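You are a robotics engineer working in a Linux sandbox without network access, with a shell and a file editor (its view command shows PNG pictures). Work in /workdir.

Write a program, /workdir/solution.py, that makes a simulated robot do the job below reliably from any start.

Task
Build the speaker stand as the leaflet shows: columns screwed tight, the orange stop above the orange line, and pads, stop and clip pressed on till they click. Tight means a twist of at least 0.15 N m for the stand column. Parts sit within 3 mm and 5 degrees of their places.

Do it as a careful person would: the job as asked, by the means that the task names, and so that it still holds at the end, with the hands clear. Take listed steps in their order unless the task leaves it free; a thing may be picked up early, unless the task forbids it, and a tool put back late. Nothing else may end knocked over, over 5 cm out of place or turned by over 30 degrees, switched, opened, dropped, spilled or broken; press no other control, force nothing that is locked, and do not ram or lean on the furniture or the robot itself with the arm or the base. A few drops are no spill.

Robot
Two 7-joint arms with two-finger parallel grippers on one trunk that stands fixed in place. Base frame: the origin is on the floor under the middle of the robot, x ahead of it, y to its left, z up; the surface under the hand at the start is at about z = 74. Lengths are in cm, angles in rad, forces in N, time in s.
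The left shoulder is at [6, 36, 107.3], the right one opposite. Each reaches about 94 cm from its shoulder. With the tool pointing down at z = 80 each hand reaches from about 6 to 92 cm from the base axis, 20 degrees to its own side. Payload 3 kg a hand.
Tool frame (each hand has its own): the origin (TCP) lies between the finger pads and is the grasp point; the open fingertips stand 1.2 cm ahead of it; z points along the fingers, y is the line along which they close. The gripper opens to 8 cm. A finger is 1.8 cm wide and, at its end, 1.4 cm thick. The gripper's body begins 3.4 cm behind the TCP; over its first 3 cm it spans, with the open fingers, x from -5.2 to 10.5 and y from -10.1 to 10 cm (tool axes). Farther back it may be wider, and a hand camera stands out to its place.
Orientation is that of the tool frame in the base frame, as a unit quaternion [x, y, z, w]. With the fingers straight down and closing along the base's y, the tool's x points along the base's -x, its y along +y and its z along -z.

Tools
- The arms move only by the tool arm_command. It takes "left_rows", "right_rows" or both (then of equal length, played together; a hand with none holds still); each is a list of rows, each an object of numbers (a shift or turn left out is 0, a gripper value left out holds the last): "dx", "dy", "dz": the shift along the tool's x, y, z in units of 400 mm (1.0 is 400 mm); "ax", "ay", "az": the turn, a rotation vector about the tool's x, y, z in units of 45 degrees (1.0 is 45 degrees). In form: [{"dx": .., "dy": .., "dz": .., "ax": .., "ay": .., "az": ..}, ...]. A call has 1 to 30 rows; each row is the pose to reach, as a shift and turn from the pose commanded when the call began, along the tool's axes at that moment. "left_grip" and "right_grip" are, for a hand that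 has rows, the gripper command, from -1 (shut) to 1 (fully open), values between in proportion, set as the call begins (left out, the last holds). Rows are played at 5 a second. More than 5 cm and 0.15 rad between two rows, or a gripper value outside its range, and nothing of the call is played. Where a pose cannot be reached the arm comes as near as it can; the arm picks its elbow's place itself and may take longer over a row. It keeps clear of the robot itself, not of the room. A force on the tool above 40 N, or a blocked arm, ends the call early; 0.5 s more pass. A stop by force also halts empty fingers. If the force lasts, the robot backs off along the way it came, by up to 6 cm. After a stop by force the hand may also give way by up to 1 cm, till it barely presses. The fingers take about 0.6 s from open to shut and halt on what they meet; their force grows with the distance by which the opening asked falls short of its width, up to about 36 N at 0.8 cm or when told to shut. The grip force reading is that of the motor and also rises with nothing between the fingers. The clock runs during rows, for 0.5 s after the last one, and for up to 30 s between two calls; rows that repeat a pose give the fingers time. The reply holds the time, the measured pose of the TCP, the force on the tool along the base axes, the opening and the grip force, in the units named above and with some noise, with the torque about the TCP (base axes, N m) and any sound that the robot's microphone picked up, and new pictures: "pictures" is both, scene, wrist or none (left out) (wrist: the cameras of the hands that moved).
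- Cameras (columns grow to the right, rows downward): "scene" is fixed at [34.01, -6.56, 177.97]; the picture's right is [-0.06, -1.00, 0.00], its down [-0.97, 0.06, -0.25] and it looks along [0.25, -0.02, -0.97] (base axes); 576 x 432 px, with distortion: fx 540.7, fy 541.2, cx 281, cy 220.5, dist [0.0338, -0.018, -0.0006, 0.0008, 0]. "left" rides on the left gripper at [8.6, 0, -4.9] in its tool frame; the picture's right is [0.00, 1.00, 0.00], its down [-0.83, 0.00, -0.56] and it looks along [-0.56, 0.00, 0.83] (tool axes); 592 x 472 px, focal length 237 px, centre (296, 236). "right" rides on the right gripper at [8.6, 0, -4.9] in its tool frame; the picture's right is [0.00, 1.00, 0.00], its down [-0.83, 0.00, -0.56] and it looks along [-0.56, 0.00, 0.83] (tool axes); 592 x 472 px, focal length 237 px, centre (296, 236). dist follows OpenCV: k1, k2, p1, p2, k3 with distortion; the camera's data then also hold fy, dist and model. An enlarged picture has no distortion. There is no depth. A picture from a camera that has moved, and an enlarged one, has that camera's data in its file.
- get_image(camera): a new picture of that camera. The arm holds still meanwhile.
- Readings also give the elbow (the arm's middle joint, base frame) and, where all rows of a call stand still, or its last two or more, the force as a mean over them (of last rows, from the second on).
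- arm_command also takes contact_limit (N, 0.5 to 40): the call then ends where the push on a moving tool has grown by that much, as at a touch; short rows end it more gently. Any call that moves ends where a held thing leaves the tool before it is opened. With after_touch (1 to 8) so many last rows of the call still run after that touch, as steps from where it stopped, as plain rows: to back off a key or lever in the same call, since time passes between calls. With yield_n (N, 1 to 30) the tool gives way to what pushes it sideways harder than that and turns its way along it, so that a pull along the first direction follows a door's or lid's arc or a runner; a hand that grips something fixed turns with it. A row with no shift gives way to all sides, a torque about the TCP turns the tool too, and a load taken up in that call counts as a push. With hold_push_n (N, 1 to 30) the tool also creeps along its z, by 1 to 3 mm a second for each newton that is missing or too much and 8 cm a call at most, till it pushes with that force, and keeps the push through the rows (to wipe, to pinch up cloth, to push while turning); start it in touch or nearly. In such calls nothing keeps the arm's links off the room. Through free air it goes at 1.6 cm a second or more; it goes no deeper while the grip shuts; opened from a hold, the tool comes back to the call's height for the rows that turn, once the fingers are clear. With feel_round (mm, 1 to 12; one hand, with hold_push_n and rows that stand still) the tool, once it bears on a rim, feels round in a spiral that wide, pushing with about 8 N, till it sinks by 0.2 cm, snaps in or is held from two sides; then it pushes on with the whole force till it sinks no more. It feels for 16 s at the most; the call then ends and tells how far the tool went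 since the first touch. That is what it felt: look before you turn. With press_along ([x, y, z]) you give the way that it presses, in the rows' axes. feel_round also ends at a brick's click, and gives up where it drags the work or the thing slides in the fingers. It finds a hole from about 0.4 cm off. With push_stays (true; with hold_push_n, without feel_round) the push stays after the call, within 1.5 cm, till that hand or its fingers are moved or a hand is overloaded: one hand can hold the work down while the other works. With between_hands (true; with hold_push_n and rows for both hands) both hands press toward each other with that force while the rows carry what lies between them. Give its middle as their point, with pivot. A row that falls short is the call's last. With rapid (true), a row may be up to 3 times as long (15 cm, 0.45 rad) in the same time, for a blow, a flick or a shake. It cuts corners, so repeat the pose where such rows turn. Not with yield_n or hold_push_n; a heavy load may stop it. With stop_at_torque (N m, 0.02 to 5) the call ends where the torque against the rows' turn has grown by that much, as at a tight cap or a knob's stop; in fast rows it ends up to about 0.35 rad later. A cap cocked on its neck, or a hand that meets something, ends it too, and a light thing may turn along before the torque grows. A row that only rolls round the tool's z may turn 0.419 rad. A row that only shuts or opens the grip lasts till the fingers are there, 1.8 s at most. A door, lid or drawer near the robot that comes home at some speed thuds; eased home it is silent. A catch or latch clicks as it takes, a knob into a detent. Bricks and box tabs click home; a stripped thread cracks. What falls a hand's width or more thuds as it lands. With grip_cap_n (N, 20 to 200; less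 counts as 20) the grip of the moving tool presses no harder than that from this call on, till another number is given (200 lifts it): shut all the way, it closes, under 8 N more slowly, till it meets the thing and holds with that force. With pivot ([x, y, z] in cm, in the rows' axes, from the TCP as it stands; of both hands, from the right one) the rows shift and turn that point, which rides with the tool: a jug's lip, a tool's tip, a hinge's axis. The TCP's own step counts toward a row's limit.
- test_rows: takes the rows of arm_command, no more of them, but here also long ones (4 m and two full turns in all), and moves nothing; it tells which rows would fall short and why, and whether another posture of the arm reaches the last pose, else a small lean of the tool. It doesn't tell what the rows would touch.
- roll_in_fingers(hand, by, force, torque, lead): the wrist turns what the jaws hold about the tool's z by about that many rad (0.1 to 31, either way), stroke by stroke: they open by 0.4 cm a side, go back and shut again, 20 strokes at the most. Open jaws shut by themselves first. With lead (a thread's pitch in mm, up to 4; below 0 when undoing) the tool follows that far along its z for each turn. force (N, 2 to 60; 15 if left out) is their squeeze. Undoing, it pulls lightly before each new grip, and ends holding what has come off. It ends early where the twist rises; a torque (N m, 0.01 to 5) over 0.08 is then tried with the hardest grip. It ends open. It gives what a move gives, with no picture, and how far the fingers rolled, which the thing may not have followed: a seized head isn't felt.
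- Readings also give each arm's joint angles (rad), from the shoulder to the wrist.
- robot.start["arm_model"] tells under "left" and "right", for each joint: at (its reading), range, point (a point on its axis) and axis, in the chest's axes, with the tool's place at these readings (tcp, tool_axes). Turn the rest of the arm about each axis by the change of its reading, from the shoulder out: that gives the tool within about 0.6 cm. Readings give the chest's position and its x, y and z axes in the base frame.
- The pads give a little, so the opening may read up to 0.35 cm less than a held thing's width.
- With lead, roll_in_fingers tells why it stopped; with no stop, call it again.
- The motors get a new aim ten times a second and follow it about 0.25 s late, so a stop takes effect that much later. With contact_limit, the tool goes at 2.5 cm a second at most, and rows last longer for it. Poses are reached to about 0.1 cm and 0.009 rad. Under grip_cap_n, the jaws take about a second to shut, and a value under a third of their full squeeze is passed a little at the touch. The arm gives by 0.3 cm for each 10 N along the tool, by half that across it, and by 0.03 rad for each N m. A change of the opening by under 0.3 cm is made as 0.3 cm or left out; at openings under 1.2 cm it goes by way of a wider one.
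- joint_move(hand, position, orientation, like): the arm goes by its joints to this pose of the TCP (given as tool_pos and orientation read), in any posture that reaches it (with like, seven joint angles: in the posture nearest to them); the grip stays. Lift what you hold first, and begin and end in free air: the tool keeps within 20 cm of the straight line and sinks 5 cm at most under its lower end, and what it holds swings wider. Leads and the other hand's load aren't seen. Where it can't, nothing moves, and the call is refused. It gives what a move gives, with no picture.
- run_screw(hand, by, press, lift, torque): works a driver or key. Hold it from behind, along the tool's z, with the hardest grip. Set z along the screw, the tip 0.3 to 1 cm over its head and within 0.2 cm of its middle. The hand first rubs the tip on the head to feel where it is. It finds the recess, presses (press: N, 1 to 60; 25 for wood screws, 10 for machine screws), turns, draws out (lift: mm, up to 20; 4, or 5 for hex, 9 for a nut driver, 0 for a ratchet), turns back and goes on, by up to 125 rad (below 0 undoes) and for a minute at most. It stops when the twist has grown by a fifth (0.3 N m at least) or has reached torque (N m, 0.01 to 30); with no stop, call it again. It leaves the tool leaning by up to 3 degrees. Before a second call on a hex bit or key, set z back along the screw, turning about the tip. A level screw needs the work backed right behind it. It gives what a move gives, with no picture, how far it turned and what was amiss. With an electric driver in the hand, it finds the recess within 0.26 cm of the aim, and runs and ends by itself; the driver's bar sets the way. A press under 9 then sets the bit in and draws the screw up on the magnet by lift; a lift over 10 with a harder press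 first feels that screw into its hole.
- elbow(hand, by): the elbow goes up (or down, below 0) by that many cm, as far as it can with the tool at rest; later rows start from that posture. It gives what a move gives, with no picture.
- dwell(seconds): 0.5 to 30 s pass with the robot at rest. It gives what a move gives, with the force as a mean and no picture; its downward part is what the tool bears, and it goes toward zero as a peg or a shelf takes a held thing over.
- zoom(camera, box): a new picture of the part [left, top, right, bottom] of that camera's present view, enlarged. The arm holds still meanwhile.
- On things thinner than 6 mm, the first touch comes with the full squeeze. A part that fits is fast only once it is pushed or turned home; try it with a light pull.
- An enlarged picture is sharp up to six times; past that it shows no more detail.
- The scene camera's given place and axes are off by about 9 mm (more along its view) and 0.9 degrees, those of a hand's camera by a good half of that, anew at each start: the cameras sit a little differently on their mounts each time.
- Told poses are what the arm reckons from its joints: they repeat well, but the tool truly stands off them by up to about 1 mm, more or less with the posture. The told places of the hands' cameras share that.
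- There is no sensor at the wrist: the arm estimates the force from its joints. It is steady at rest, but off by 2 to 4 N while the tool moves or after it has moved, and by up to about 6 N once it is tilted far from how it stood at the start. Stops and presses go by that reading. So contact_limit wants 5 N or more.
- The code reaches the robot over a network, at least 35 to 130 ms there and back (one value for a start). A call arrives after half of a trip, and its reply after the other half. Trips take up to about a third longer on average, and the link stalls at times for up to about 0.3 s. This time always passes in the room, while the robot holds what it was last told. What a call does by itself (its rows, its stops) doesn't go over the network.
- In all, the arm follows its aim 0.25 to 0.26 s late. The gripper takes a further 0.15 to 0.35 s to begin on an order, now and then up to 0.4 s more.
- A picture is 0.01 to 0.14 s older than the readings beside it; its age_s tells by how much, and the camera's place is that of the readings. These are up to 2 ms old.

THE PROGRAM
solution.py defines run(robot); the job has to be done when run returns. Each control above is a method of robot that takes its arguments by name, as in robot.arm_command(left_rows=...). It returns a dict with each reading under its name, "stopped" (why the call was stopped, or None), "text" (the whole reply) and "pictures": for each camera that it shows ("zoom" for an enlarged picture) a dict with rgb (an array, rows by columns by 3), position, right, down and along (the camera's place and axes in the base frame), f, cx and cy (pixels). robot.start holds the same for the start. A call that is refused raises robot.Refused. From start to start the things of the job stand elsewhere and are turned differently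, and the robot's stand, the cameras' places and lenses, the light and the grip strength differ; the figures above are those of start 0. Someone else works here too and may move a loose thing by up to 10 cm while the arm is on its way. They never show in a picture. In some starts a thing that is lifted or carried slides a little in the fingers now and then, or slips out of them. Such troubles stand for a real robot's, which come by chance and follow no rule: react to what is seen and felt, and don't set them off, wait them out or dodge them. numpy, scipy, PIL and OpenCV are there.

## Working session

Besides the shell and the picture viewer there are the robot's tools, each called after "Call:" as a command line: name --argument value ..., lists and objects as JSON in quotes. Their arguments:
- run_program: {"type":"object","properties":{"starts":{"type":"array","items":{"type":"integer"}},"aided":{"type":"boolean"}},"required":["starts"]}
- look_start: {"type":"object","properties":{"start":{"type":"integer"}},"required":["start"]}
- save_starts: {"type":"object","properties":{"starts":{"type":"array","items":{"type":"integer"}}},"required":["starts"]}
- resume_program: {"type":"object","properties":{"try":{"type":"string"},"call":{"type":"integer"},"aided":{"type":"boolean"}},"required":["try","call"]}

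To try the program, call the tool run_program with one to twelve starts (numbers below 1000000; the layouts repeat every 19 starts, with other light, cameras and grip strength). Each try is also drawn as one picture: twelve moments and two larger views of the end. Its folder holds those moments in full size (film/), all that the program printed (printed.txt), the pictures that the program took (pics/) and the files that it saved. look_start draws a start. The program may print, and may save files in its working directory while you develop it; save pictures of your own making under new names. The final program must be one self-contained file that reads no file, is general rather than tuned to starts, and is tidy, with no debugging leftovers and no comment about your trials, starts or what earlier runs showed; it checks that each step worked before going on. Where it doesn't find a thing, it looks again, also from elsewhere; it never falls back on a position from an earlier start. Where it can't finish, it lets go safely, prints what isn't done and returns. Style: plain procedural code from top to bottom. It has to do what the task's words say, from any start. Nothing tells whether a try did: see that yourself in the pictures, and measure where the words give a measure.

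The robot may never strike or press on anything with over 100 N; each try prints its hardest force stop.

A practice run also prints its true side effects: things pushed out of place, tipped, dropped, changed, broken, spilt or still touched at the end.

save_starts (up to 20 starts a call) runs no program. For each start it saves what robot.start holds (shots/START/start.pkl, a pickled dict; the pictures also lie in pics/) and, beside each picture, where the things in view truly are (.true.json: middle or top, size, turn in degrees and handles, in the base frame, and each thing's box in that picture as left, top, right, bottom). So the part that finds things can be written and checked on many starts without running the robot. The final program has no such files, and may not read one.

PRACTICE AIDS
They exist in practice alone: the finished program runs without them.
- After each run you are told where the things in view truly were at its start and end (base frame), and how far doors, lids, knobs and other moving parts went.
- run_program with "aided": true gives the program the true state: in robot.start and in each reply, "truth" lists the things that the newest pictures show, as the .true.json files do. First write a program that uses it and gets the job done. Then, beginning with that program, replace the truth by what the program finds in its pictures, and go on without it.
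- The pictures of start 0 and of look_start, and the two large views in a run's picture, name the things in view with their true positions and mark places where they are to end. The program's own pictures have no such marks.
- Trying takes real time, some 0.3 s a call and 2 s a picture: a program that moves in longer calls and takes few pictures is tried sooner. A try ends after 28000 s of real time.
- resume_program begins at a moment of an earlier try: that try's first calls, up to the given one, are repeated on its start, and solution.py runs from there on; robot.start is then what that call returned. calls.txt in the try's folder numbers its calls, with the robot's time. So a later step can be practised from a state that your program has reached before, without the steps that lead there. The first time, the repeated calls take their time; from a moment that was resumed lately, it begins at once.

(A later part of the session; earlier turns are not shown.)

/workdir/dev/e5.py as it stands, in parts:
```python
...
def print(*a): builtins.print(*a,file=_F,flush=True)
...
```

Call:
run_program --starts '[2,6,9,18,22,31,35,42]' --aided true

```text
start 2: the program ran to its end; ended at 207 s after 254 calls; force stops 0; side effects: none; picture: runs/010_start2/film.png
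truly, at the start (base frame, cm): stand base plate middle [65.9, -11.3, 75.1], turned 103.0 degrees; top frame middle [59.2, -48.6, 76.3], turned -165.0 degrees; damper ring middle [61.9, 23.4, 75.1], turned -89.0 degrees; damper ring middle [62.1, 17.4, 75.1], turned -89.0 degrees; damper ring middle [62.2, 11.4, 75.1], turned -89.0 degrees; damper ring middle [62.3, 5.4, 75.1], turned -89.0 degrees; stand column middle [71.4, 23.6, 79.6], turned -89.0 degrees; cork pad middle [52.9, 23.2, 75.1], turned -89.0 degrees; stand column middle [71.6, 17.6, 79.6], turned -89.0 degrees; cork pad middle [53.1, 17.2, 75.1], turned -89.0 degrees; stand column middle [71.7, 11.6, 79.6], turned -89.0 degrees; cork pad middle [53.2, 11.2, 75.1], turned -89.0 degrees; stand column middle [71.8, 5.6, 79.6], turned -89.0 degrees; cork pad middle [53.3, 5.2, 75.1], turned -89.0 degrees; front stop middle [76.3, -35.8, 75.7], turned -92.0 degrees; cable clip middle [75.3, -51.4, 75.2], turned -67.0 degrees
truly, at the end (base frame, cm): stand base plate middle [67.8, -7.7, 75.5], turned 84.0 degrees; top frame middle [61.3, -48.4, 76.2], turned -163.0 degrees; damper ring middle [62.0, 23.4, 75.1], turned -89.0 degrees; damper ring middle [62.1, 17.4, 75.1], turned -89.0 degrees; damper ring middle [62.2, 11.5, 75.1], turned -89.0 degrees; damper ring middle [62.3, 5.4, 75.1], turned -89.0 degrees; stand column middle [71.4, 23.6, 79.6], turned -89.0 degrees; cork pad middle [53.0, 23.2, 75.1], turned -89.0 degrees; stand column middle [71.6, 17.6, 79.6], turned -89.0 degrees; cork pad middle [53.1, 17.2, 75.1], turned -89.0 degrees; stand column middle [71.7, 11.6, 79.6], turned -89.0 degrees; cork pad middle [53.2, 11.2, 75.1], turned -75.0 degrees; stand column middle [71.7, 5.5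, 79.6], turned -104.0 degrees; cork pad middle [53.3, 5.2, 75.1], turned -89.0 degrees; front stop middle [76.5, -35.6, 75.7], turned -91.0 degrees; cable clip middle [67.8, -7.8, 77.2], turned -177.0 degrees

start 6: the program ran to its end; ended at 221 s after 254 calls; force stops 0; side effects: none; picture: runs/010_start6/film.png
truly, at the start (base frame, cm): stand base plate middle [50.0, -13.2, 75.1], turned -82.0 degrees; top frame middle [42.0, -48.9, 76.4], turned 136.0 degrees; damper ring middle [49.5, 23.7, 75.1], turned -88.0 degrees; damper ring middle [49.6, 17.7, 75.1], turned -88.0 degrees; damper ring middle [49.8, 11.7, 75.1], turned -88.0 degrees; damper ring middle [50.0, 5.7, 75.1], turned -88.0 degrees; stand column middle [58.9, 24.0, 79.6], turned -88.0 degrees; cork pad middle [40.5, 23.4, 75.1], turned -88.0 degrees; stand column middle [59.1, 18.0, 79.6], turned -88.0 degrees; cork pad middle [40.7, 17.4, 75.1], turned -88.0 degrees; stand column middle [59.3, 12.0, 79.6], turned -88.0 degrees; cork pad middle [40.8, 11.4, 75.1], turned -88.0 degrees; stand column middle [59.5, 6.0, 79.6], turned -88.0 degrees; cork pad middle [41.0, 5.4, 75.1], turned -88.0 degrees; front stop middle [58.8, -34.1, 75.7], turned -85.0 degrees; cable clip middle [59.7, -40.1, 75.2], turned -161.0 degrees
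truly, at the end (base frame, cm): stand base plate middle [49.8, -13.1, 75.1], turned -82.0 degrees; top frame middle [41.0, -49.2, 76.3], turned 136.0 degrees; damper ring middle [49.5, 23.7, 75.1], turned -88.0 degrees; damper ring middle [49.6, 17.7, 75.1], turned -88.0 degrees; damper ring middle [49.8, 11.6, 75.1], turned -88.0 degrees; damper ring middle [50.0, 5.7, 75.1], turned -88.0 degrees; stand column middle [58.9, 24.0, 79.6], turned -88.0 degrees; cork pad middle [40.5, 23.4, 75.1], turned -88.0 degrees; stand column middle [59.1, 18.0, 79.6], turned -88.0 degrees; cork pad middle [40.7, 17.4, 75.1], turned -88.0 degrees; stand column middle [59.3, 12.0, 79.6], turned -88.0 degrees; cork pad middle [40.9, 11.4, 75.1], turned -88.0 degrees; stand column middle [59.5, 5.9, 79.6], turned -88.0 degrees; cork pad middle [41.0, 5.4, 75.1], turned -88.0 degrees; front stop middle [58.0, -34.4, 75.7], turned -85.0 degrees; cable clip middle [49.8, -13.0, 76.8], turned -152.0 degrees

start 9: the program ran to its end; ended at 186 s after 231 calls; force stops 0; side effects: none; picture: runs/010_start9/film.png
truly, at the start (base frame, cm): stand base plate middle [70.3, -19.7, 75.1], turned -85.0 degrees; top frame middle [60.8, -52.8, 76.4], turned -97.0 degrees; damper ring middle [67.0, 19.2, 75.1], turned -91.0 degrees; damper ring middle [66.9, 13.2, 75.1], turned -91.0 degrees; damper ring middle [66.7, 7.2, 75.1], turned -91.0 degrees; damper ring middle [66.6, 1.2, 75.1], turned -91.0 degrees; stand column middle [76.5, 19.0, 79.6], turned -91.0 degrees; cork pad middle [58.0, 19.4, 75.1], turned -91.0 degrees; stand column middle [76.4, 13.0, 79.6], turned -91.0 degrees; cork pad middle [57.9, 13.4, 75.1], turned -91.0 degrees; stand column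 middle [76.2, 7.0, 79.6], turned -91.0 degrees; cork pad middle [57.7, 7.4, 75.1], turned -91.0 degrees; stand column middle [76.1, 1.0, 79.6], turned -91.0 degrees; cork pad middle [57.6, 1.4, 75.1], turned -91.0 degrees; front stop middle [79.8, -40.7, 75.7], turned -92.0 degrees; cable clip middle [79.5, -51.7, 75.8], turned -92.0 degrees
truly, at the end (base frame, cm): stand base plate middle [70.1, -19.6, 75.1], turned -85.0 degrees; top frame middle [60.8, -52.9, 76.4], turned -97.0 degrees; damper ring middle [67.0, 19.2, 75.1], turned -91.0 degrees; damper ring middle [66.9, 13.2, 75.1], turned -91.0 degrees; damper ring middle [66.8, 7.1, 75.1], turned -91.0 degrees; damper ring middle [66.6, 1.2, 75.1], turned -91.0 degrees; stand column middle [76.5, 19.0, 79.6], turned -91.0 degrees; cork pad middle [58.0, 19.4, 75.1], turned -91.0 degrees; stand column middle [76.4, 13.0, 79.6], turned -91.0 degrees; cork pad middle [57.9, 13.4, 75.1], turned -91.0 degrees; stand column middle [76.2, 7.0, 79.6], turned -91.0 degrees; cork pad middle [57.8, 7.3, 75.1], turned -91.0 degrees; stand column middle [76.1, 0.9, 79.6], turned -91.0 degrees; cork pad middle [57.6, 1.4, 75.1], turned -91.0 degrees; front stop middle [79.8, -40.7, 75.7], turned -92.0 degrees; cable clip middle [70.2, -19.8, 76.8], turned -75.0 degrees

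start 18: the program ran to its end; ended at 203 s after 250 calls; force stops 0; side effects: none; picture: runs/010_start18/film.png
truly, at the start (base frame, cm): stand base plate middle [64.9, -20.8, 75.1], turned -98.0 degrees; top frame middle [59.2, -55.2, 76.5], turned -94.0 degrees; damper ring middle [62.2, 14.4, 75.1], turned -88.0 degrees; damper ring middle [62.4, 8.4, 75.1], turned -88.0 degrees; damper ring middle [62.6, 2.4, 75.1], turned -88.0 degrees; damper ring middle [62.7, -3.6, 75.1], turned -88.0 degrees; stand column middle [71.7, 14.7, 79.6], turned -88.0 degrees; cork pad middle [53.2, 14.2, 75.1], turned -88.0 degrees; stand column middle [71.9, 8.7, 79.6], turned -88.0 degrees; cork pad middle [53.4, 8.2, 75.1], turned -88.0 degrees; stand column middle [72.0, 2.7, 79.6], turned -88.0 degrees; cork pad middle [53.6, 2.2, 75.1], turned -88.0 degrees; stand column middle [72.2, -3.3, 79.6], turned -88.0 degrees; cork pad middle [53.7, -3.8, 75.1], turned -88.0 degrees; front stop middle [74.5, -45.6, 75.7], turned -88.0 degrees; cable clip middle [73.2, -54.9, 75.2], turned 137.0 degrees
truly, at the end (base frame, cm): stand base plate middle [64.7, -20.5, 75.1], turned -97.0 degrees; top frame middle [59.2, -55.2, 76.5], turned -94.0 degrees; damper ring middle [62.2, 14.4, 75.1], turned -88.0 degrees; damper ring middle [62.4, 8.4, 75.1], turned -88.0 degrees; damper ring middle [62.5, 2.4, 75.1], turned -88.0 degrees; damper ring middle [62.7, -3.6, 75.1], turned -88.0 degrees; stand column middle [71.7, 14.7, 79.6], turned -88.0 degrees; cork pad middle [53.3, 14.2, 75.1], turned -88.0 degrees; stand column middle [71.9, 8.7, 79.6], turned -88.0 degrees; cork pad middle [53.4, 8.2, 75.1], turned -88.0 degrees; stand column middle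 [72.1, 2.7, 79.6], turned -88.0 degrees; cork pad middle [53.6, 2.2, 75.1], turned -88.0 degrees; stand column middle [72.2, -3.3, 79.6], turned -88.0 degrees; cork pad middle [53.7, -3.8, 75.1], turned -88.0 degrees; front stop middle [74.5, -45.6, 75.7], turned -88.0 degrees; cable clip middle [64.6, -20.5, 76.8], turned -165.0 degrees

start 22: the program ran to its end; ended at 224 s after 252 calls; force stops 0; side effects: none; picture: runs/010_start22/film.png
truly, at the start (base frame, cm): stand base plate middle [62.9, -2.1, 75.1], turned 67.0 degrees; top frame middle [59.4, -31.3, 76.4], turned 142.0 degrees; damper ring middle [65.3, 35.4, 75.1], turned -90.0 degrees; damper ring middle [65.3, 29.4, 75.1], turned -90.0 degrees; damper ring middle [65.2, 23.4, 75.1], turned -90.0 degrees; damper ring middle [65.2, 17.4, 75.1], turned -90.0 degrees; stand column middle [74.8, 35.4, 79.6], turned -90.0 degrees; cork pad middle [56.3, 35.5, 75.1], turned -90.0 degrees; stand column middle [74.8, 29.4, 79.6], turned -90.0 degrees; cork pad middle [56.3, 29.5, 75.1], turned -90.0 degrees; stand column middle [74.7, 23.4, 79.6], turned -90.0 degrees; cork pad middle [56.2, 23.5, 75.1], turned -90.0 degrees; stand column middle [74.7, 17.4, 79.6], turned -90.0 degrees; cork pad middle [56.2, 17.5, 75.1], turned -90.0 degrees; front stop middle [76.2, -24.2, 75.7], turned -90.0 degrees; cable clip middle [75.1, -35.9, 75.2], turned 47.0 degrees
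truly, at the end (base frame, cm): stand base plate middle [62.7, -1.9, 75.1], turned 68.0 degrees; top frame middle [59.3, -31.3, 76.4], turned 142.0 degrees; damper ring middle [65.3, 35.4, 75.1], turned -90.0 degrees; damper ring middle [65.3, 29.4, 75.1], turned -90.0 degrees; damper ring middle [65.2, 23.4, 75.1], turned -91.0 degrees; damper ring middle [65.2, 17.4, 75.1], turned -90.0 degrees; stand column middle [74.8, 35.4, 79.6], turned -90.0 degrees; cork pad middle [56.3, 35.5, 75.1], turned -90.0 degrees; stand column middle [74.8, 29.4, 79.6], turned -90.0 degrees; cork pad middle [56.3, 29.5, 75.1], turned -90.0 degrees; stand column middle [74.7, 23.4, 79.6], turned -90.0 degrees; cork pad middle [56.2, 23.5, 75.1], turned -90.0 degrees; stand column middle [74.7, 17.4, 79.6], turned -90.0 degrees; cork pad middle [56.2, 17.5, 75.1], turned -90.0 degrees; front stop middle [76.3, -24.1, 75.7], turned -90.0 degrees; cable clip middle [62.6, -1.8, 76.8], turned -149.0 degrees

start 31: the program ran to its end; ended at 215 s after 254 calls; force stops 0; side effects: none; picture: runs/010_start31/film.png
truly, at the start (base frame, cm): stand base plate middle [48.6, -9.4, 75.1], turned -83.0 degrees; top frame middle [46.2, -48.6, 76.3], turned -105.0 degrees; damper ring middle [53.5, 25.7, 75.1], turned -89.0 degrees; damper ring middle [53.6, 19.7, 75.1], turned -89.0 degrees; damper ring middle [53.8, 13.7, 75.1], turned -89.0 degrees; damper ring middle [53.9, 7.7, 75.1], turned -89.0 degrees; stand column middle [63.0, 25.9, 79.6], turned -89.0 degrees; cork pad middle [44.5, 25.5, 75.1], turned -89.0 degrees; stand column middle [63.1, 19.9, 79.6], turned -89.0 degrees; cork pad middle [44.6, 19.5, 75.1], turned -89.0 degrees; stand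 column middle [63.3, 13.9, 79.6], turned -89.0 degrees; cork pad middle [44.8, 13.5, 75.1], turned -89.0 degrees; stand column middle [63.4, 7.9, 79.6], turned -89.0 degrees; cork pad middle [44.9, 7.5, 75.1], turned -89.0 degrees; front stop middle [63.8, -36.1, 75.7], turned -93.0 degrees; cable clip middle [63.0, -50.8, 75.2], turned -64.0 degrees
truly, at the end (base frame, cm): stand base plate middle [48.3, -9.0, 75.1], turned -84.0 degrees; top frame middle [45.7, -48.7, 76.3], turned -106.0 degrees; damper ring middle [53.5, 25.7, 75.1], turned -89.0 degrees; damper ring middle [53.6, 19.7, 75.1], turned -89.0 degrees; damper ring middle [53.8, 13.7, 75.1], turned -89.0 degrees; damper ring middle [53.9, 7.7, 75.1], turned -89.0 degrees; stand column middle [63.0, 25.9, 79.6], turned -89.0 degrees; cork pad middle [44.5, 25.5, 75.1], turned -89.0 degrees; stand column middle [63.1, 19.9, 79.6], turned -89.0 degrees; cork pad middle [44.6, 19.5, 75.1], turned -89.0 degrees; stand column middle [63.3, 13.9, 79.6], turned -89.0 degrees; cork pad middle [44.8, 13.5, 75.1], turned -89.0 degrees; stand column middle [63.3, 8.0, 79.6], turned -88.0 degrees; cork pad middle [44.9, 7.5, 75.1], turned -89.0 degrees; front stop middle [63.4, -36.3, 75.7], turned -94.0 degrees; cable clip middle [48.3, -8.9, 76.8], turned -149.0 degrees

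start 35: the program ran to its end; ended at 204 s after 249 calls; force stops 0; side effects: none; picture: runs/010_start35/film.png
truly, at the start (base frame, cm): stand base plate middle [63.8, -6.5, 75.1], turned -83.0 degrees; top frame middle [60.8, -34.0, 76.4], turned 156.0 degrees; damper ring middle [68.9, 29.9, 75.1], turned -90.0 degrees; damper ring middle [68.9, 23.9, 75.1], turned -90.0 degrees; damper ring middle [68.9, 17.9, 75.1], turned -90.0 degrees; damper ring middle [68.8, 11.9, 75.1], turned -90.0 degrees; stand column middle [78.4, 29.9, 79.6], turned -90.0 degrees; cork pad middle [59.9, 30.0, 75.1], turned -90.0 degrees; stand column middle [78.4, 23.9, 79.6], turned -90.0 degrees; cork pad middle [59.9, 24.0, 75.1], turned -90.0 degrees; stand column middle [78.4, 17.9, 79.6], turned -90.0 degrees; cork pad middle [59.9, 18.0, 75.1], turned -90.0 degrees; stand column middle [78.3, 11.9, 79.6], turned -90.0 degrees; cork pad middle [59.8, 12.0, 75.1], turned -90.0 degrees; front stop middle [80.5, -28.8, 75.7], turned -92.0 degrees; cable clip middle [79.1, -38.7, 75.2], turned -145.0 degrees
truly, at the end (base frame, cm): stand base plate middle [63.5, -6.3, 75.1], turned -83.0 degrees; top frame middle [60.8, -34.1, 76.4], turned 156.0 degrees; damper ring middle [69.0, 29.9, 75.1], turned -90.0 degrees; damper ring middle [68.9, 23.9, 75.1], turned -90.0 degrees; damper ring middle [68.9, 17.9, 75.1], turned -90.0 degrees; damper ring middle [68.8, 11.9, 75.1], turned -90.0 degrees; stand column middle [78.5, 29.9, 79.6], turned -90.0 degrees; cork pad middle [60.0, 30.0, 75.1], turned -90.0 degrees; stand column middle [78.4, 23.9, 79.6], turned -90.0 degrees; cork pad middle [59.9, 24.0, 75.1], turned -90.0 degrees; stand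 column middle [78.4, 17.9, 79.6], turned -90.0 degrees; cork pad middle [60.0, 18.1, 75.1], turned -90.0 degrees; stand column middle [78.4, 11.8, 79.6], turned -90.0 degrees; cork pad middle [59.8, 12.0, 75.1], turned -90.0 degrees; front stop middle [80.4, -28.9, 75.7], turned -92.0 degrees; cable clip middle [63.4, -6.1, 76.8], turned -153.0 degrees

start 42: the program ran to its end; ended at 209 s after 257 calls; force stops 0; side effects: none; picture: runs/010_start42/film.png
truly, at the start (base frame, cm): stand base plate middle [53.2, -10.9, 75.1], turned -93.0 degrees; top frame middle [51.0, -41.4, 76.5], turned -19.0 degrees; damper ring middle [52.8, 23.7, 75.1], turned -92.0 degrees; damper ring middle [52.5, 17.7, 75.1], turned -92.0 degrees; damper ring middle [52.3, 11.7, 75.1], turned -92.0 degrees; damper ring middle [52.1, 5.7, 75.1], turned -92.0 degrees; stand column middle [62.3, 23.4, 79.6], turned -92.0 degrees; cork pad middle [43.8, 24.0, 75.1], turned -92.0 degrees; stand column middle [62.0, 17.4, 79.6], turned -92.0 degrees; cork pad middle [43.5, 18.0, 75.1], turned -92.0 degrees; stand column middle [61.8, 11.4, 79.6], turned -92.0 degrees; cork pad middle [43.3, 12.0, 75.1], turned -92.0 degrees; stand column middle [61.6, 5.4, 79.6], turned -92.0 degrees; cork pad middle [43.1, 6.0, 75.1], turned -92.0 degrees; front stop middle [65.6, -34.7, 75.7], turned -93.0 degrees; cable clip middle [64.7, -44.7, 75.2], turned -79.0 degrees
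truly, at the end (base frame, cm): stand base plate middle [53.1, -10.8, 75.1], turned -93.0 degrees; top frame middle [51.0, -41.4, 76.5], turned -20.0 degrees; damper ring middle [52.8, 23.7, 75.1], turned -92.0 degrees; damper ring middle [52.5, 17.7, 75.1], turned -92.0 degrees; damper ring middle [52.3, 11.7, 75.1], turned -92.0 degrees; damper ring middle [52.1, 5.7, 75.1], turned -92.0 degrees; stand column middle [62.3, 23.4, 79.6], turned -92.0 degrees; cork pad middle [43.8, 24.0, 75.1], turned -92.0 degrees; stand column middle [62.0, 17.4, 79.6], turned -92.0 degrees; cork pad middle [43.6, 18.0, 75.1], turned -92.0 degrees; stand column middle [61.8, 11.4, 79.6], turned -92.0 degrees; cork pad middle [43.2, 12.0, 75.1], turned -92.0 degrees; stand column middle [61.6, 5.3, 79.6], turned -93.0 degrees; cork pad middle [43.1, 6.0, 75.1], turned -92.0 degrees; front stop middle [61.9, -43.8, 75.7], turned -92.0 degrees; cable clip middle [53.0, -10.7, 76.8], turned -152.0 degrees
```

```bash
cd /workdir; python3 - <<'EOF'
import glob,re,numpy as np
for d in sorted(glob.glob('runs/010*')):
    print('==',d); ref=None
    for l in open(d+'/out.txt'):
        m=re.match(r"\s+(\w+) (.*) open ([\d.]+) rel (.*) (\[.*\])$",l)
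        if m:
            rel=eval(m[4]) 
            if m[1]=='gripped': ref=rel; print('   g',m[2],m[3],rel) if rel is None or float(m[3])<1 else None
            elif rel is None or ref is None or np.linalg.norm(np.subtract(rel[0],ref[0]))>0.17 or m[5]!='[]': print('  ',l.strip()[:200],'| ref',ref)
        elif not l.startswith(('   put','   post','tiltpick')) or 'heard' in l: print('  ',l.strip()[:200])
EOF
```

```text
== runs/010_start18
== runs/010_start2
   lifted cable clip open 2.73 rel ([0.12, -0.01, 1.58], -67.0, 90) [] | ref ([0.16, -0.01, 1.31], -68.0, 90)
   carried cable clip open 2.71 rel ([0.17, 0.05, 1.54], -68.0, 89) [] | ref ([0.16, -0.01, 1.31], -68.0, 90)
   MOVED front stop [ 76.3 -35.8   0. ] {'name': 'front stop', 'centre': [76.6, -35.5, 75.7], 'size': [7.0, 1.4, 2.6], 'yaw': -91.0, 'tilt': 0, 'foot_top_z': [74.4, 77.0]}
   STOP stopped in row 3 (right hand): the held thing left the tool; the commanded pose is now the measured one
   lifted top frame open 0.0 rel ([0.16, -6.88, 12.54], -164.0, 2) ['stopped in row 3 (right hand): the held thing left the tool; the commanded pose is now the measured one'] | ref ([-0.01, -6.8, 0.73], -164.0, 2)
   away top frame open 0.0 rel ([11.56, 13.39, 13.77], -164.0, 2) [] | ref ([-0.01, -6.8, 0.73], -164.0, 2)
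   carried top frame open 0.0 rel ([0.14, -6.94, 1.91], -164.0, 2) [] | ref ([-0.01, -6.8, 0.73], -164.0, 2)
   STOP stopped in row 1 (left hand): the held thing left the tool; the commanded pose is now the measured one
   lifted stand column open 0.72 rel ([0.21, 0.03, 5.14], -101.0, 0) ['stopped in row 1 (left hand): the held thing left the tool; the commanded pose is now the measured one'] | ref ([0.05, 0.03, 2.27], -89.0, 0)
   carried stand column open 0.76 rel ([0.23, 0.06, 4.53], -104.0, 0) [] | ref ([0.05, 0.03, 2.27], -89.0, 0)
== runs/010_start22
== runs/010_start31
   MOVED front stop [ 63.8 -36.1   0. ] {'name': 'front stop', 'centre': [63.4, -36.3, 75.7], 'size': [7.0, 1.4, 2.6], 'yaw': -94.0, 'tilt': 0, 'foot_top_z': [74.4, 77.0]}
== runs/010_start35
   lifted top frame open 3.46 rel ([0.05, -6.81, 0.83], 156.0, 1) [] | ref ([0.04, -6.69, 0.63], 156.0, 3)
   away top frame open 3.46 rel ([0.09, -6.78, 0.88], -169.0, 1) [] | ref ([0.04, -6.69, 0.63], 156.0, 3)
   carried top frame open 3.46 rel ([0.11, -6.77, 0.94], 156.0, 1) [] | ref ([0.04, -6.69, 0.63], 156.0, 3)
== runs/010_start42
   MOVED front stop [ 65.6 -34.7   0. ] {'name': 'front stop', 'centre': [64.6, -37.0, 75.7], 'size': [7.0, 1.4, 2.6], 'yaw': -93.0, 'tilt': 0, 'foot_top_z': [74.4, 77.0]}
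   MOVED front stop [ 64.6 -37.    0. ] {'name': 'front stop', 'centre': [61.9, -43.8, 75.7], 'size': [7.0, 1.4, 2.6], 'yaw': -93.0, 'tilt': 0, 'foot_top_z': [74.4, 77.0]}
== runs/010_start6
   MOVED front stop [ 58.8 -34.1   0. ] {'name': 'front stop', 'centre': [57.9, -34.4, 75.7], 'size': [7.0, 1.4, 2.6], 'yaw': -85.0, 'tilt': 0, 'foot_top_z': [74.4, 77.0]}
== runs/010_start9
```

```bash
cd /workdir; ls; ls dev runs; cat dev/lib0.py; cat dev/lib1.py; cat dev/off.py
```

```text
dev
mont.py
pics
runs
shots
solution.py
start0
dev:
e1.py
e2.py
e3.py
e4.py
e5.py
lib0.py
lib1.py
off.py

runs:
001_start0
003_start8
004_start13
005_start7
006_start7
007_start14
008_start14
009_start13
009_start8
010_start18
010_start2
010_start22
010_start31
010_start35
010_start42
010_start6
010_start9
import numpy as np, cv2, pickle, time
from scipy.spatial.transform import Rotation as Rot
S={}
def note(r):
    S['r']=r
    return r
def pose(hand):
    r=S['r']
    return np.array(r[hand+'_tool_pos'],float), Rot.from_quat(r[hand+'_orientation']).as_matrix()
def down(yaw=0.0,tilt=0.0):
    R0=np.diag([-1.0,1.0,-1.0])
    return Rot.from_euler('z',yaw).as_matrix()@R0@Rot.from_euler('y',tilt).as_matrix()
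def rows_to(hand,p,R,step=4.0,turn=0.13,n=None):
    p0,R0=pose(hand)
    d=R0.T@(np.asarray(p,float)-p0); w=Rot.from_matrix(R0.T@R).as_rotvec()
    if n is None: n=max(1,int(np.ceil(max(np.linalg.norm(d)/step,np.linalg.norm(w)/turn))))
    return [dict(zip(('dx','dy','dz','ax','ay','az'),map(float,np.r_[d/40*k/n,w/(np.pi/4)*k/n]))) for k in range(1,n+1)]
def go(robot,hand,p,R=None,grip=None,step=4.0,hold=0,**kw):
    if R is None: R=pose(hand)[1]
    while True:
        rows=rows_to(hand,p,R,step)
        rows+= [rows[-1]]*hold
        a={hand+'_rows':rows[:30]}
        if grip is not None: a[hand+'_grip']=grip
        r=note(robot.arm_command(**a,**kw))
        if len(rows)<=30 or r['stopped']: break
    if r['stopped'] and 'changed by' not in r['stopped']: print('STOP',r['stopped'])
    return r
def brief(r,hand):
    return ' '.join(f"{r[hand+'_'+k]}" for k in ('tool_pos','contact_force','opening'))+f" t={r['clock']}"
def extra(r):
    return [l for l in r['text'].split('\n') if not l.startswith(('left_','right_','chest','clock'))]
def things(r,name):
    return [t for t in r['truth'] if t['name']==name]
def project(pic,P):
    d=np.asarray(P,float)-pic['position']
    z=d@pic['along']
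    return np.stack([pic['cx']+pic['f']*(d@pic['right'])/z,pic['cy']+pic['f']*(d@pic['down'])/z],-1)
def zoom_at(robot,hand,pic,P,w):
    u,v=project(pic,P); h=w*472/592
    u=np.clip(u,w/2,592-w/2); v=np.clip(v,h/2,472-h/2)
    return robot.zoom(camera=hand,box=[int(u-w/2),int(v-h/2),int(u+w/2),int(v+h/2)])
def Rz(a): return Rot.from_euler('z',a).as_matrix()
def tr(r,*names):
    for t in r.get('truth',[]):
        if t['name'] in names and (t['centre'][2]>76 or 'plate' in t['name']): print('   T',t['name'],t['centre'],t['yaw'],t['tilt'],t['foot_top_z'],{k:v for k,v in t.items() if k not in('name','centre','yaw','tilt','foot_top_z','size','box')})
def say(r,hand,lab=''):
    print(lab,brief(r,hand),[e.split('; the comm')[0].split('hand): ')[-1][:70] for e in extra(r) if 'joints allow' not in e])
    return r
def still(robot,hand,n,**kw):
    return note(robot.arm_command(**{hand+'_rows':[{}]*n},**kw))
def grip(robot,hand,g,**kw):
    return note(robot.arm_command(**{hand+'_rows':[{}],hand+'_grip':g},**kw))
def exact(robot,hand,p,R,**kw):
    go(robot,hand,p,R)
    return go(robot,hand,p,R,**kw)
def truth(robot):
    out={}
    for c in ('scene','left','right'):
        for t in robot.get_image(camera=c)['truth']: out[(t['name'],tuple(t['centre']))]=t
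    return {'truth':list(out.values())}
def flat(t):
    c=np.array(t['centre'],float); c[2]=0; return c
def wrap(a,p=2*np.pi): return (a+p/2)%p-p/2
SH={'left':np.array([6,36,107.3]),'right':np.array([6,-36,107.3])}
SG={'left':-1,'right':1}
def az(hand,p): return np.arctan2(p[1]-SH[hand][1],p[0]-SH[hand][0])
def unw(hand,p,yaw):
    c=az(hand,p)+SG[hand]*0.785
    return c+wrap(yaw-c)
def yaw_tilt(hand):
    p,R=pose(hand); y=np.arctan2(-R[0,1],R[1,1]); Q=down(y).T@R
    return unw(hand,p,y),np.arctan2(Q[0,2],Q[0,0])
def mv(robot,hand,p,yaw=None,tilt=None,**kw):
    y0,t0=yaw_tilt(hand); p0=pose(hand)[0]; p=np.asarray(p,float)
    y1=y0 if yaw is None else unw(hand,p,yaw); t1=t0 if tilt is None else tilt
    n=int(np.ceil(max(abs(y1-y0)/2.6,1e-3)))
    for k in range(1,n+1):
        r=go(robot,hand,p0+(p-p0)*k/n,down(y0+(y1-y0)*k/n,t0+(t1-t0)*k/n),**kw)
    return r
def wristd(hand,p,R):
    v=np.asarray(p)-20.7*R[:,2]-SH[hand]; a=v@R[:,2]; b=np.linalg.norm(v-a*R[:,2])
    return np.hypot(a,b-8.8)
LOG=[]
def snap(robot,hand,tag,P=None,w=200):
    r=robot.get_image(camera=hand); pic=r['pictures'][hand]
    e=dict(tag=tag,hand=hand,pic=pic,truth=r.get('truth'),tool=pose(hand),opening=S['r'][hand+'_opening'],zooms=[])
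    if P is not None: e['zooms'].append(zoom_at(robot,hand,pic,P,w)['pictures']['zoom'])
    LOG.append(e); return r
def save(): pickle.dump(LOG,open('log.pkl','wb'))
import numpy as np, cv2, json, glob, pickle
from PIL import Image
def load(path):
    d=json.load(open(path[:-4]+'.json'))
    p={k:(np.array(v,float) if isinstance(v,list) else v) for k,v in d.items()}
    p['rgb']=np.array(Image.open(path).convert('RGB'))
    return p
def proj(pic,P):
    d=np.asarray(P,float)-pic['position']; z=d@pic['along']
    return np.stack([pic['cx']+pic['f']*(d@pic['right'])/z,pic['cy']+pic['f']*(d@pic['down'])/z],-1)
def ray(pic,uv):
    uv=np.asarray(uv,float)
    return pic['along']+np.multiply.outer((uv[...,0]-pic['cx'])/pic['f'],pic['right'])+np.multiply.outer((uv[...,1]-pic['cy'])/pic['f'],pic['down'])
def onz(pic,uv,z):
    d=ray(pic,uv); return pic['position']+d*((z-pic['position'][2])/d[...,2])[...,None]
def ortho(pic,z,x0,x1,y0,y1,ppc):
    xs=np.arange(x1,x0,-1/ppc); ys=np.arange(y1,y0,-1/ppc)
    X,Y=np.meshgrid(xs,ys,indexing='ij'); P=np.stack([X,Y,np.full_like(X,z)],-1)
    uv=proj(pic,P).astype(np.float32)
    uv[((P-pic['position'])@pic['along'])<1]=-10
    return cv2.remap(pic['rgb'],uv[...,0],uv[...,1],cv2.INTER_LINEAR)
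def alltrue(s):
    th={}
    for c in ('scene','left','right'):
        for t in json.load(open(f'shots/{s}/pics/000_{c}.true.json'))['things']: th[(t['name'],tuple(t['centre']))]=t
    return list(th.values())
```

```bash
cd /workdir; cat dev/e5.py; echo ------; cat dev/e4.py
```

```text
import builtins
_F=open('out.txt','w')
def print(*a): builtins.print(*a,file=_F,flush=True)
def near(r,name,p):
    ts=things(r,name)
    return min(ts,key=lambda t:np.linalg.norm(np.array(t['centre'])-p)) if ts else None
def inhand(robot,H,name,lab,w=200):
    p,R=pose(H); r=snap(robot,H,'held '+name,p+R[:,2]*(2 if 'column' in name else 0.5),w); t=near(r,name,p)
    print('  ',lab,name,'open',S['r'][H+'_opening'],'rel',None if t is None else (np.round(R.T@(t['centre']-p),2).tolist(),t['yaw'],t['tilt']),[e for e in extra(S['r']) if 'joints' not in e and 'changed by' not in e])
def pick(robot,H,name,c,z,yaws,g=0.3,tilt=0,up=92,w=200,cap=200):
    p=pose(H)[0]
    if p[2]<up-1: mv(robot,H,[p[0],p[1],up])
    for k in range(3):
        c=np.array([c[0],c[1],0])
        yaw=yaws(c)
        mv(robot,H,c+[0,0,max(up,z+6)],yaw,tilt,grip=g)
        mv(robot,H,c+[0,0,z+6],yaw,tilt)
        r=snap(robot,H,'pre '+name,c+[0,0,z],w*0.8); t=near(r,name,c+[0,0,z])
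        if np.linalg.norm(flat(t)-c)<0.3: break
        print('MOVED',name,c,t); c=flat(t); S['t']=t
    mv(robot,H,c+[0,0,z+1.5],yaw,tilt,contact_limit=15); mv(robot,H,c+[0,0,z],yaw,tilt,contact_limit=12)
    grip(robot,H,-1,grip_cap_n=cap); inhand(robot,H,name,'gripped',w)
    mv(robot,H,c+[0,0,z+3],step=1.5); mv(robot,H,c+[0,0,up]); inhand(robot,H,name,'lifted',w)
    return c,yaw
def put(robot,H,name,c,z,yaw,tilt=0,g=0.3,up=92,w=200):
    mv(robot,H,c+[0,0,up],yaw,tilt); mv(robot,H,c+[0,0,z+2.5],yaw,tilt); mv(robot,H,c+[0,0,z+1.2],yaw,tilt); inhand(robot,H,name,'carried',w)
    say(mv(robot,H,c+[0,0,z-0.5],yaw,tilt,contact_limit=6),H,'   put')
    grip(robot,H,g); p,R=pose(H); mv(robot,H,p-3*R[:,2],step=1.5); mv(robot,H,c+[0,0,max(up-4,z+5)])
    r=snap(robot,H,'post '+name,c+[0,0,z-1],w); t=near(r,name,c+[0,0,z]); print('   post',t['centre'],t['yaw'],t['tilt'],'aim',c[:2].round(2)); return t
def calib(robot,H,pl):
    a=az(H,pl)
    for dy,tilt,h in ((0,0.0,24),(-1.0,0.1,20),(0,0.6,22),(1.0,0.1,20),(0.3,-0.15,17)):
        R=down(a+dy,tilt); ax=R@[-0.563,0,0.826]
        eye=pl+[0,0,75.4]-ax*h/-ax[2]; p=eye-R@[8.6,0,-4.9]
        while wristd(H,p,R)>69: p=p-[np.cos(a),np.sin(a),0]
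        mv(robot,H,p,a+dy,tilt); snap(robot,H,'calib',pl+[0,0,75.4],330)
def run(robot):
    try: body(robot)
    except Exception as e:
        import traceback; print(traceback.format_exc())
    finally: save()
def body(robot):
    r=note(robot.start)
    mv(robot,'left',[55,22,105],0,0.25); mv(robot,'right',[55,-35,105],0,0.25)
    snap(robot,'left','survey',[60,15,75],300); snap(robot,'right','survey',[60,-42,75],300)
    T=truth(robot); LOG.append(dict(tag='truth',truth=T['truth']))
    t=things(T,'stand base plate')[0]; pl=flat(t); py=np.radians(t['yaw']); Rp=Rz(py)
    H='right'; mv(robot,'left',[45,40,105],0,0); calib(robot,H,pl)
    S['t']=things(T,'cable clip')[0]
    def cy(c):
        y=np.radians(S['t']['yaw']); return min([wrap(y+k*np.pi/2) for k in range(4)],key=lambda a:abs(wrap(a+1.2)))
    c,yaw=pick(robot,H,'cable clip',flat(S['t']),76.45,cy,up=90,w=130)
    upd=np.radians(S['t']['yaw'])-np.pi/2
    a=az(H,pl); y2=yaw+wrap(a+np.pi-upd)
    if abs(wrap(y2-a-0.785))>2.6: y2+=0.6
    t=put(robot,H,'cable clip',pl,77.4,y2,up=88,w=130)
    if t['tilt']>45:
        y=np.radians(t['yaw'])-np.pi/2+np.pi; u=-Rz(y)[:,0]
        pick(robot,H,'cable clip',flat(t)+0.3*u,76.9,lambda c:y,tilt=-0.26,up=86,w=130) if False else None
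        c=flat(t)+0.5*u
        mv(robot,H,c+[0,0,83],y,-0.26,grip=0.3); snap(robot,H,'pre cable clip',c+[0,0,76],120)
        say(mv(robot,H,c+[0,0,76.9],y,-0.26,contact_limit=12),H,'tiltpick'); grip(robot,H,-1); inhand(robot,H,'cable clip','gripped',130)
        mv(robot,H,c+[0,0,84])
        t=put(robot,H,'cable clip',pl,77.6,a-np.pi/2,tilt=1.05,up=86,w=130)
    mv(robot,H,pl+[0,0,92],None,0)
    S['t']=things(T,'front stop')[0]
    c,yaw=pick(robot,H,'front stop',flat(S['t']),76.6,lambda c:wrap(np.radians(S['t']['yaw'])+np.pi/2,np.pi),g=1,up=90,w=260)
    mv(robot,H,pl+[0,0,90]); inhand(robot,H,'front stop','away',260)
    put(robot,H,'front stop',c,76.6,yaw,g=1,up=90,w=260)
    t=things(truth(robot),'top frame')[0]; fy=np.radians(t['yaw']); f=flat(t)
    g=min([f+Rz(fy)@[s*6.75,0,0] for s in(1,-1)],key=lambda g:g[0]-g[1]); yaw=wrap(fy+np.pi/2-0.5,np.pi)+0.5
    mv(robot,H,f+[-5,0,97],0,0.2,grip=0.6); snap(robot,H,'pre top frame',f+[0,0,76.4],400)
    mv(robot,H,g+[0,0,84],yaw,0); snap(robot,H,'pre top frame'); mv(robot,H,g+[0,0,78.5]); mv(robot,H,g+[0,0,77.1],contact_limit=12); grip(robot,H,-1); inhand(robot,H,'top frame','gripped',400)
    mv(robot,H,g+[0,0,80],step=1.5); mv(robot,H,g+[0,0,90]); inhand(robot,H,'top frame','lifted',400)
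    mv(robot,H,(g+pl)/2+[0,0,90],yaw+0.6); inhand(robot,H,'top frame','away',400)
    put(robot,H,'top frame',g,77.0,yaw,g=0.6,up=90,w=400)
    mv(robot,H,[45,-45,105],0,0)
    H='left'; calib(robot,H,pl)
    holes=sorted([pl+Rp@[a*6.76,b*4.82,0] for a in(1,-1) for b in (1,-1)],key=lambda h:np.hypot(h[0]-6,h[1]-36))
    cols=sorted([flat(t) for t in things(T,'stand column')],key=lambda c:c[1])
    c,yaw=pick(robot,H,'stand column',cols[0],81.9,lambda c:0,up=93,w=260)
    put(robot,H,'stand column',holes[0],82.4,0,up=93,w=260)
    c2,yaw=pick(robot,H,'stand column',holes[0],82.4,lambda c:0,up=93,w=260)
    put(robot,H,'stand column',c,81.9,0,up=93,w=260)
    for name,cap in (('damper ring',20),('cork pad',200)):
        cs=sorted([flat(t) for t in things(T,name)],key=lambda c:c[1])
        c,yaw=pick(robot,H,name,cs[1],75.9,lambda c:0,up=90,w=130,cap=cap)
        mv(robot,H,holes[0]+[0,0,88]); inhand(robot,H,name,'away',130)
        put(robot,H,name,c,75.9,0,up=90,w=130)
------
def pick(robot,H,c,z,R,up,g=0.2,name=None):
    p=pose(H)[0]
    if p[2]<up-1: go(robot,H,[p[0],p[1],up])
    go(robot,H,c+[0,0,up],R,grip=g)
    go(robot,H,c+[0,0,z+2],R)
    say(go(robot,H,c+[0,0,z],R,contact_limit=8),H,'at '+name)
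    say(grip(robot,H,-1,pictures='wrist'),H,'grip'); 
    say(go(robot,H,c+[0,0,z+3],R,step=1.5),H,'lift')
    r=go(robot,H,c+[0,0,up],R,pictures='wrist'); tr(r,name)
def press(robot,H,h,z,R,up,name,force=25,feel=4):
    go(robot,H,h+[0,0,up],R)
    r=say(exact(robot,H,h+[0,0,z+1.8],R,pictures='wrist'),H,'over'); tr(r,name); print(h)
    r=say(go(robot,H,h+[0,0,z-0.1],R,contact_limit=6),H,'touch')
    r=say(still(robot,H,5,hold_push_n=force,feel_round=feel,pictures='wrist'),H,'feel'); tr(r,name,'stand base plate','top frame')
def leave(robot,H,up,g=0.2,name=None):
    say(grip(robot,H,g),H,'open')
    p=pose(H)[0]; r=go(robot,H,[p[0],p[1],up],pictures='wrist'); tr(r,name)

def run(robot):
    print(list(robot.start.keys()))
    r=note(robot.dwell(seconds=0.5))
    go(robot,'left',[45,35,105],down())
    T=truth(robot)
    t=things(T,'stand base plate')[0]; pl=flat(t); py=np.radians(t['yaw']); Rp=Rz(py)
    holes=sorted([flat(t) for t in things(T,'stand column')],key=lambda h:-np.hypot(h[0]-6,h[1]-36))
    rings=sorted([flat(t) for t in things(T,'damper ring')],key=lambda c:-c[1])
    pads=sorted([flat(t) for t in things(T,'cork pad')],key=lambda c:-c[1])
    H='left'
    for k,(c,h) in enumerate(zip(rings,holes)):
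        R=down(0 if k<3 else -0.9)
        pick(robot,H,c,75.9,R,90,name='damper ring')
        R=down()
        go(robot,H,h+[0,0,90],R)
        r=say(exact(robot,H,h+[0,0,87.3],R,pictures='wrist'),H,'over')
        if k==0: zoom_at(robot,H,r['pictures'][H],h+[0,0,85],150)
        r=say(go(robot,H,h+[0,0,83],R,contact_limit=6),H,'touch')
        if pose(H)[0][2]>84.5: r=say(still(robot,H,5,hold_push_n=8,feel_round=4,pictures='wrist'),H,'feel')
        leave(robot,H,90,name='damper ring')
    go(robot,'left',[45,35,105],down())
    H='right'; t=things(truth(robot),'top frame')[0]; fy=np.radians(t['yaw']); f=flat(t)
    g=f+Rz(fy)@[6.75,0,0]
    R=down(fy+np.pi/2-np.pi*1.0) if False else down(wrap(fy-np.pi/2))
    print('turn',wrap(py-fy))
    R=down(wrap(fy-np.pi/2+np.pi/2*0))
    say(go(robot,H,g+[0,0,85],R,grip=0.5),H,'above frame')
    pick(robot,H,g,76.3,R,91,g=0.5,name='top frame')
    g2=pl+Rp@[6.75,0,0]; turn=wrap(py-fy); y0=wrap(fy-np.pi/2)
    if turn<0: turn+=2*np.pi
    go(robot,H,(g+g2)/2+[0,0,91],down(y0+turn/2)); R=down(y0+turn)
    go(robot,H,g2+[0,0,91],R)
    r=say(exact(robot,H,g2+[0,0,86.2],R,pictures='both'),H,'over'); tr(r,'top frame')
    r=say(go(robot,H,g2+[0,0,83],R,contact_limit=6,pictures='wrist'),H,'touch'); tr(r,'top frame')
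    r=say(still(robot,H,5,hold_push_n=10,feel_round=4,pictures='wrist'),H,'feel'); tr(r,'top frame','stand base plate')
    leave(robot,H,95,g=0.5,name='top frame')
    go(robot,'right',[45,-40,105],down())
    t=things(truth(robot),'top frame')[0]; f=flat(t); Rf=Rz(np.radians(t['yaw'])); top=t['foot_top_z'][1]; print(t)
    studs=sorted([f+Rf@[a*6.76,b*8.25,0] for a in(1,-1) for b in (1,-1)],key=lambda h:-np.hypot(h[0]-6,h[1]-36))
    H='left'
    for k,(c,h) in enumerate(zip(pads,studs)):
        R=down(0 if k<3 else -1.2)
        pick(robot,H,c,75.9,R,90,name='cork pad')
        press(robot,H,h,top-0.8+1.5,down(),90,'cork pad')
        leave(robot,H,90,name='none')
    go(robot,'left',[45,35,105],down())
    H='right'; t=things(truth(robot),'front stop')[0]
    pick(robot,H,flat(t),76.5,down(wrap(np.radians(t['yaw']),np.pi)),92,name='front stop')
    press(robot,H,f+Rf@[0,-8.95,0],top-0.8+2.1,down(wrap(py,np.pi)),92,'front stop')
    leave(robot,H,95,name='front stop')
    go(robot,'right',[45,-40,105],down())
```

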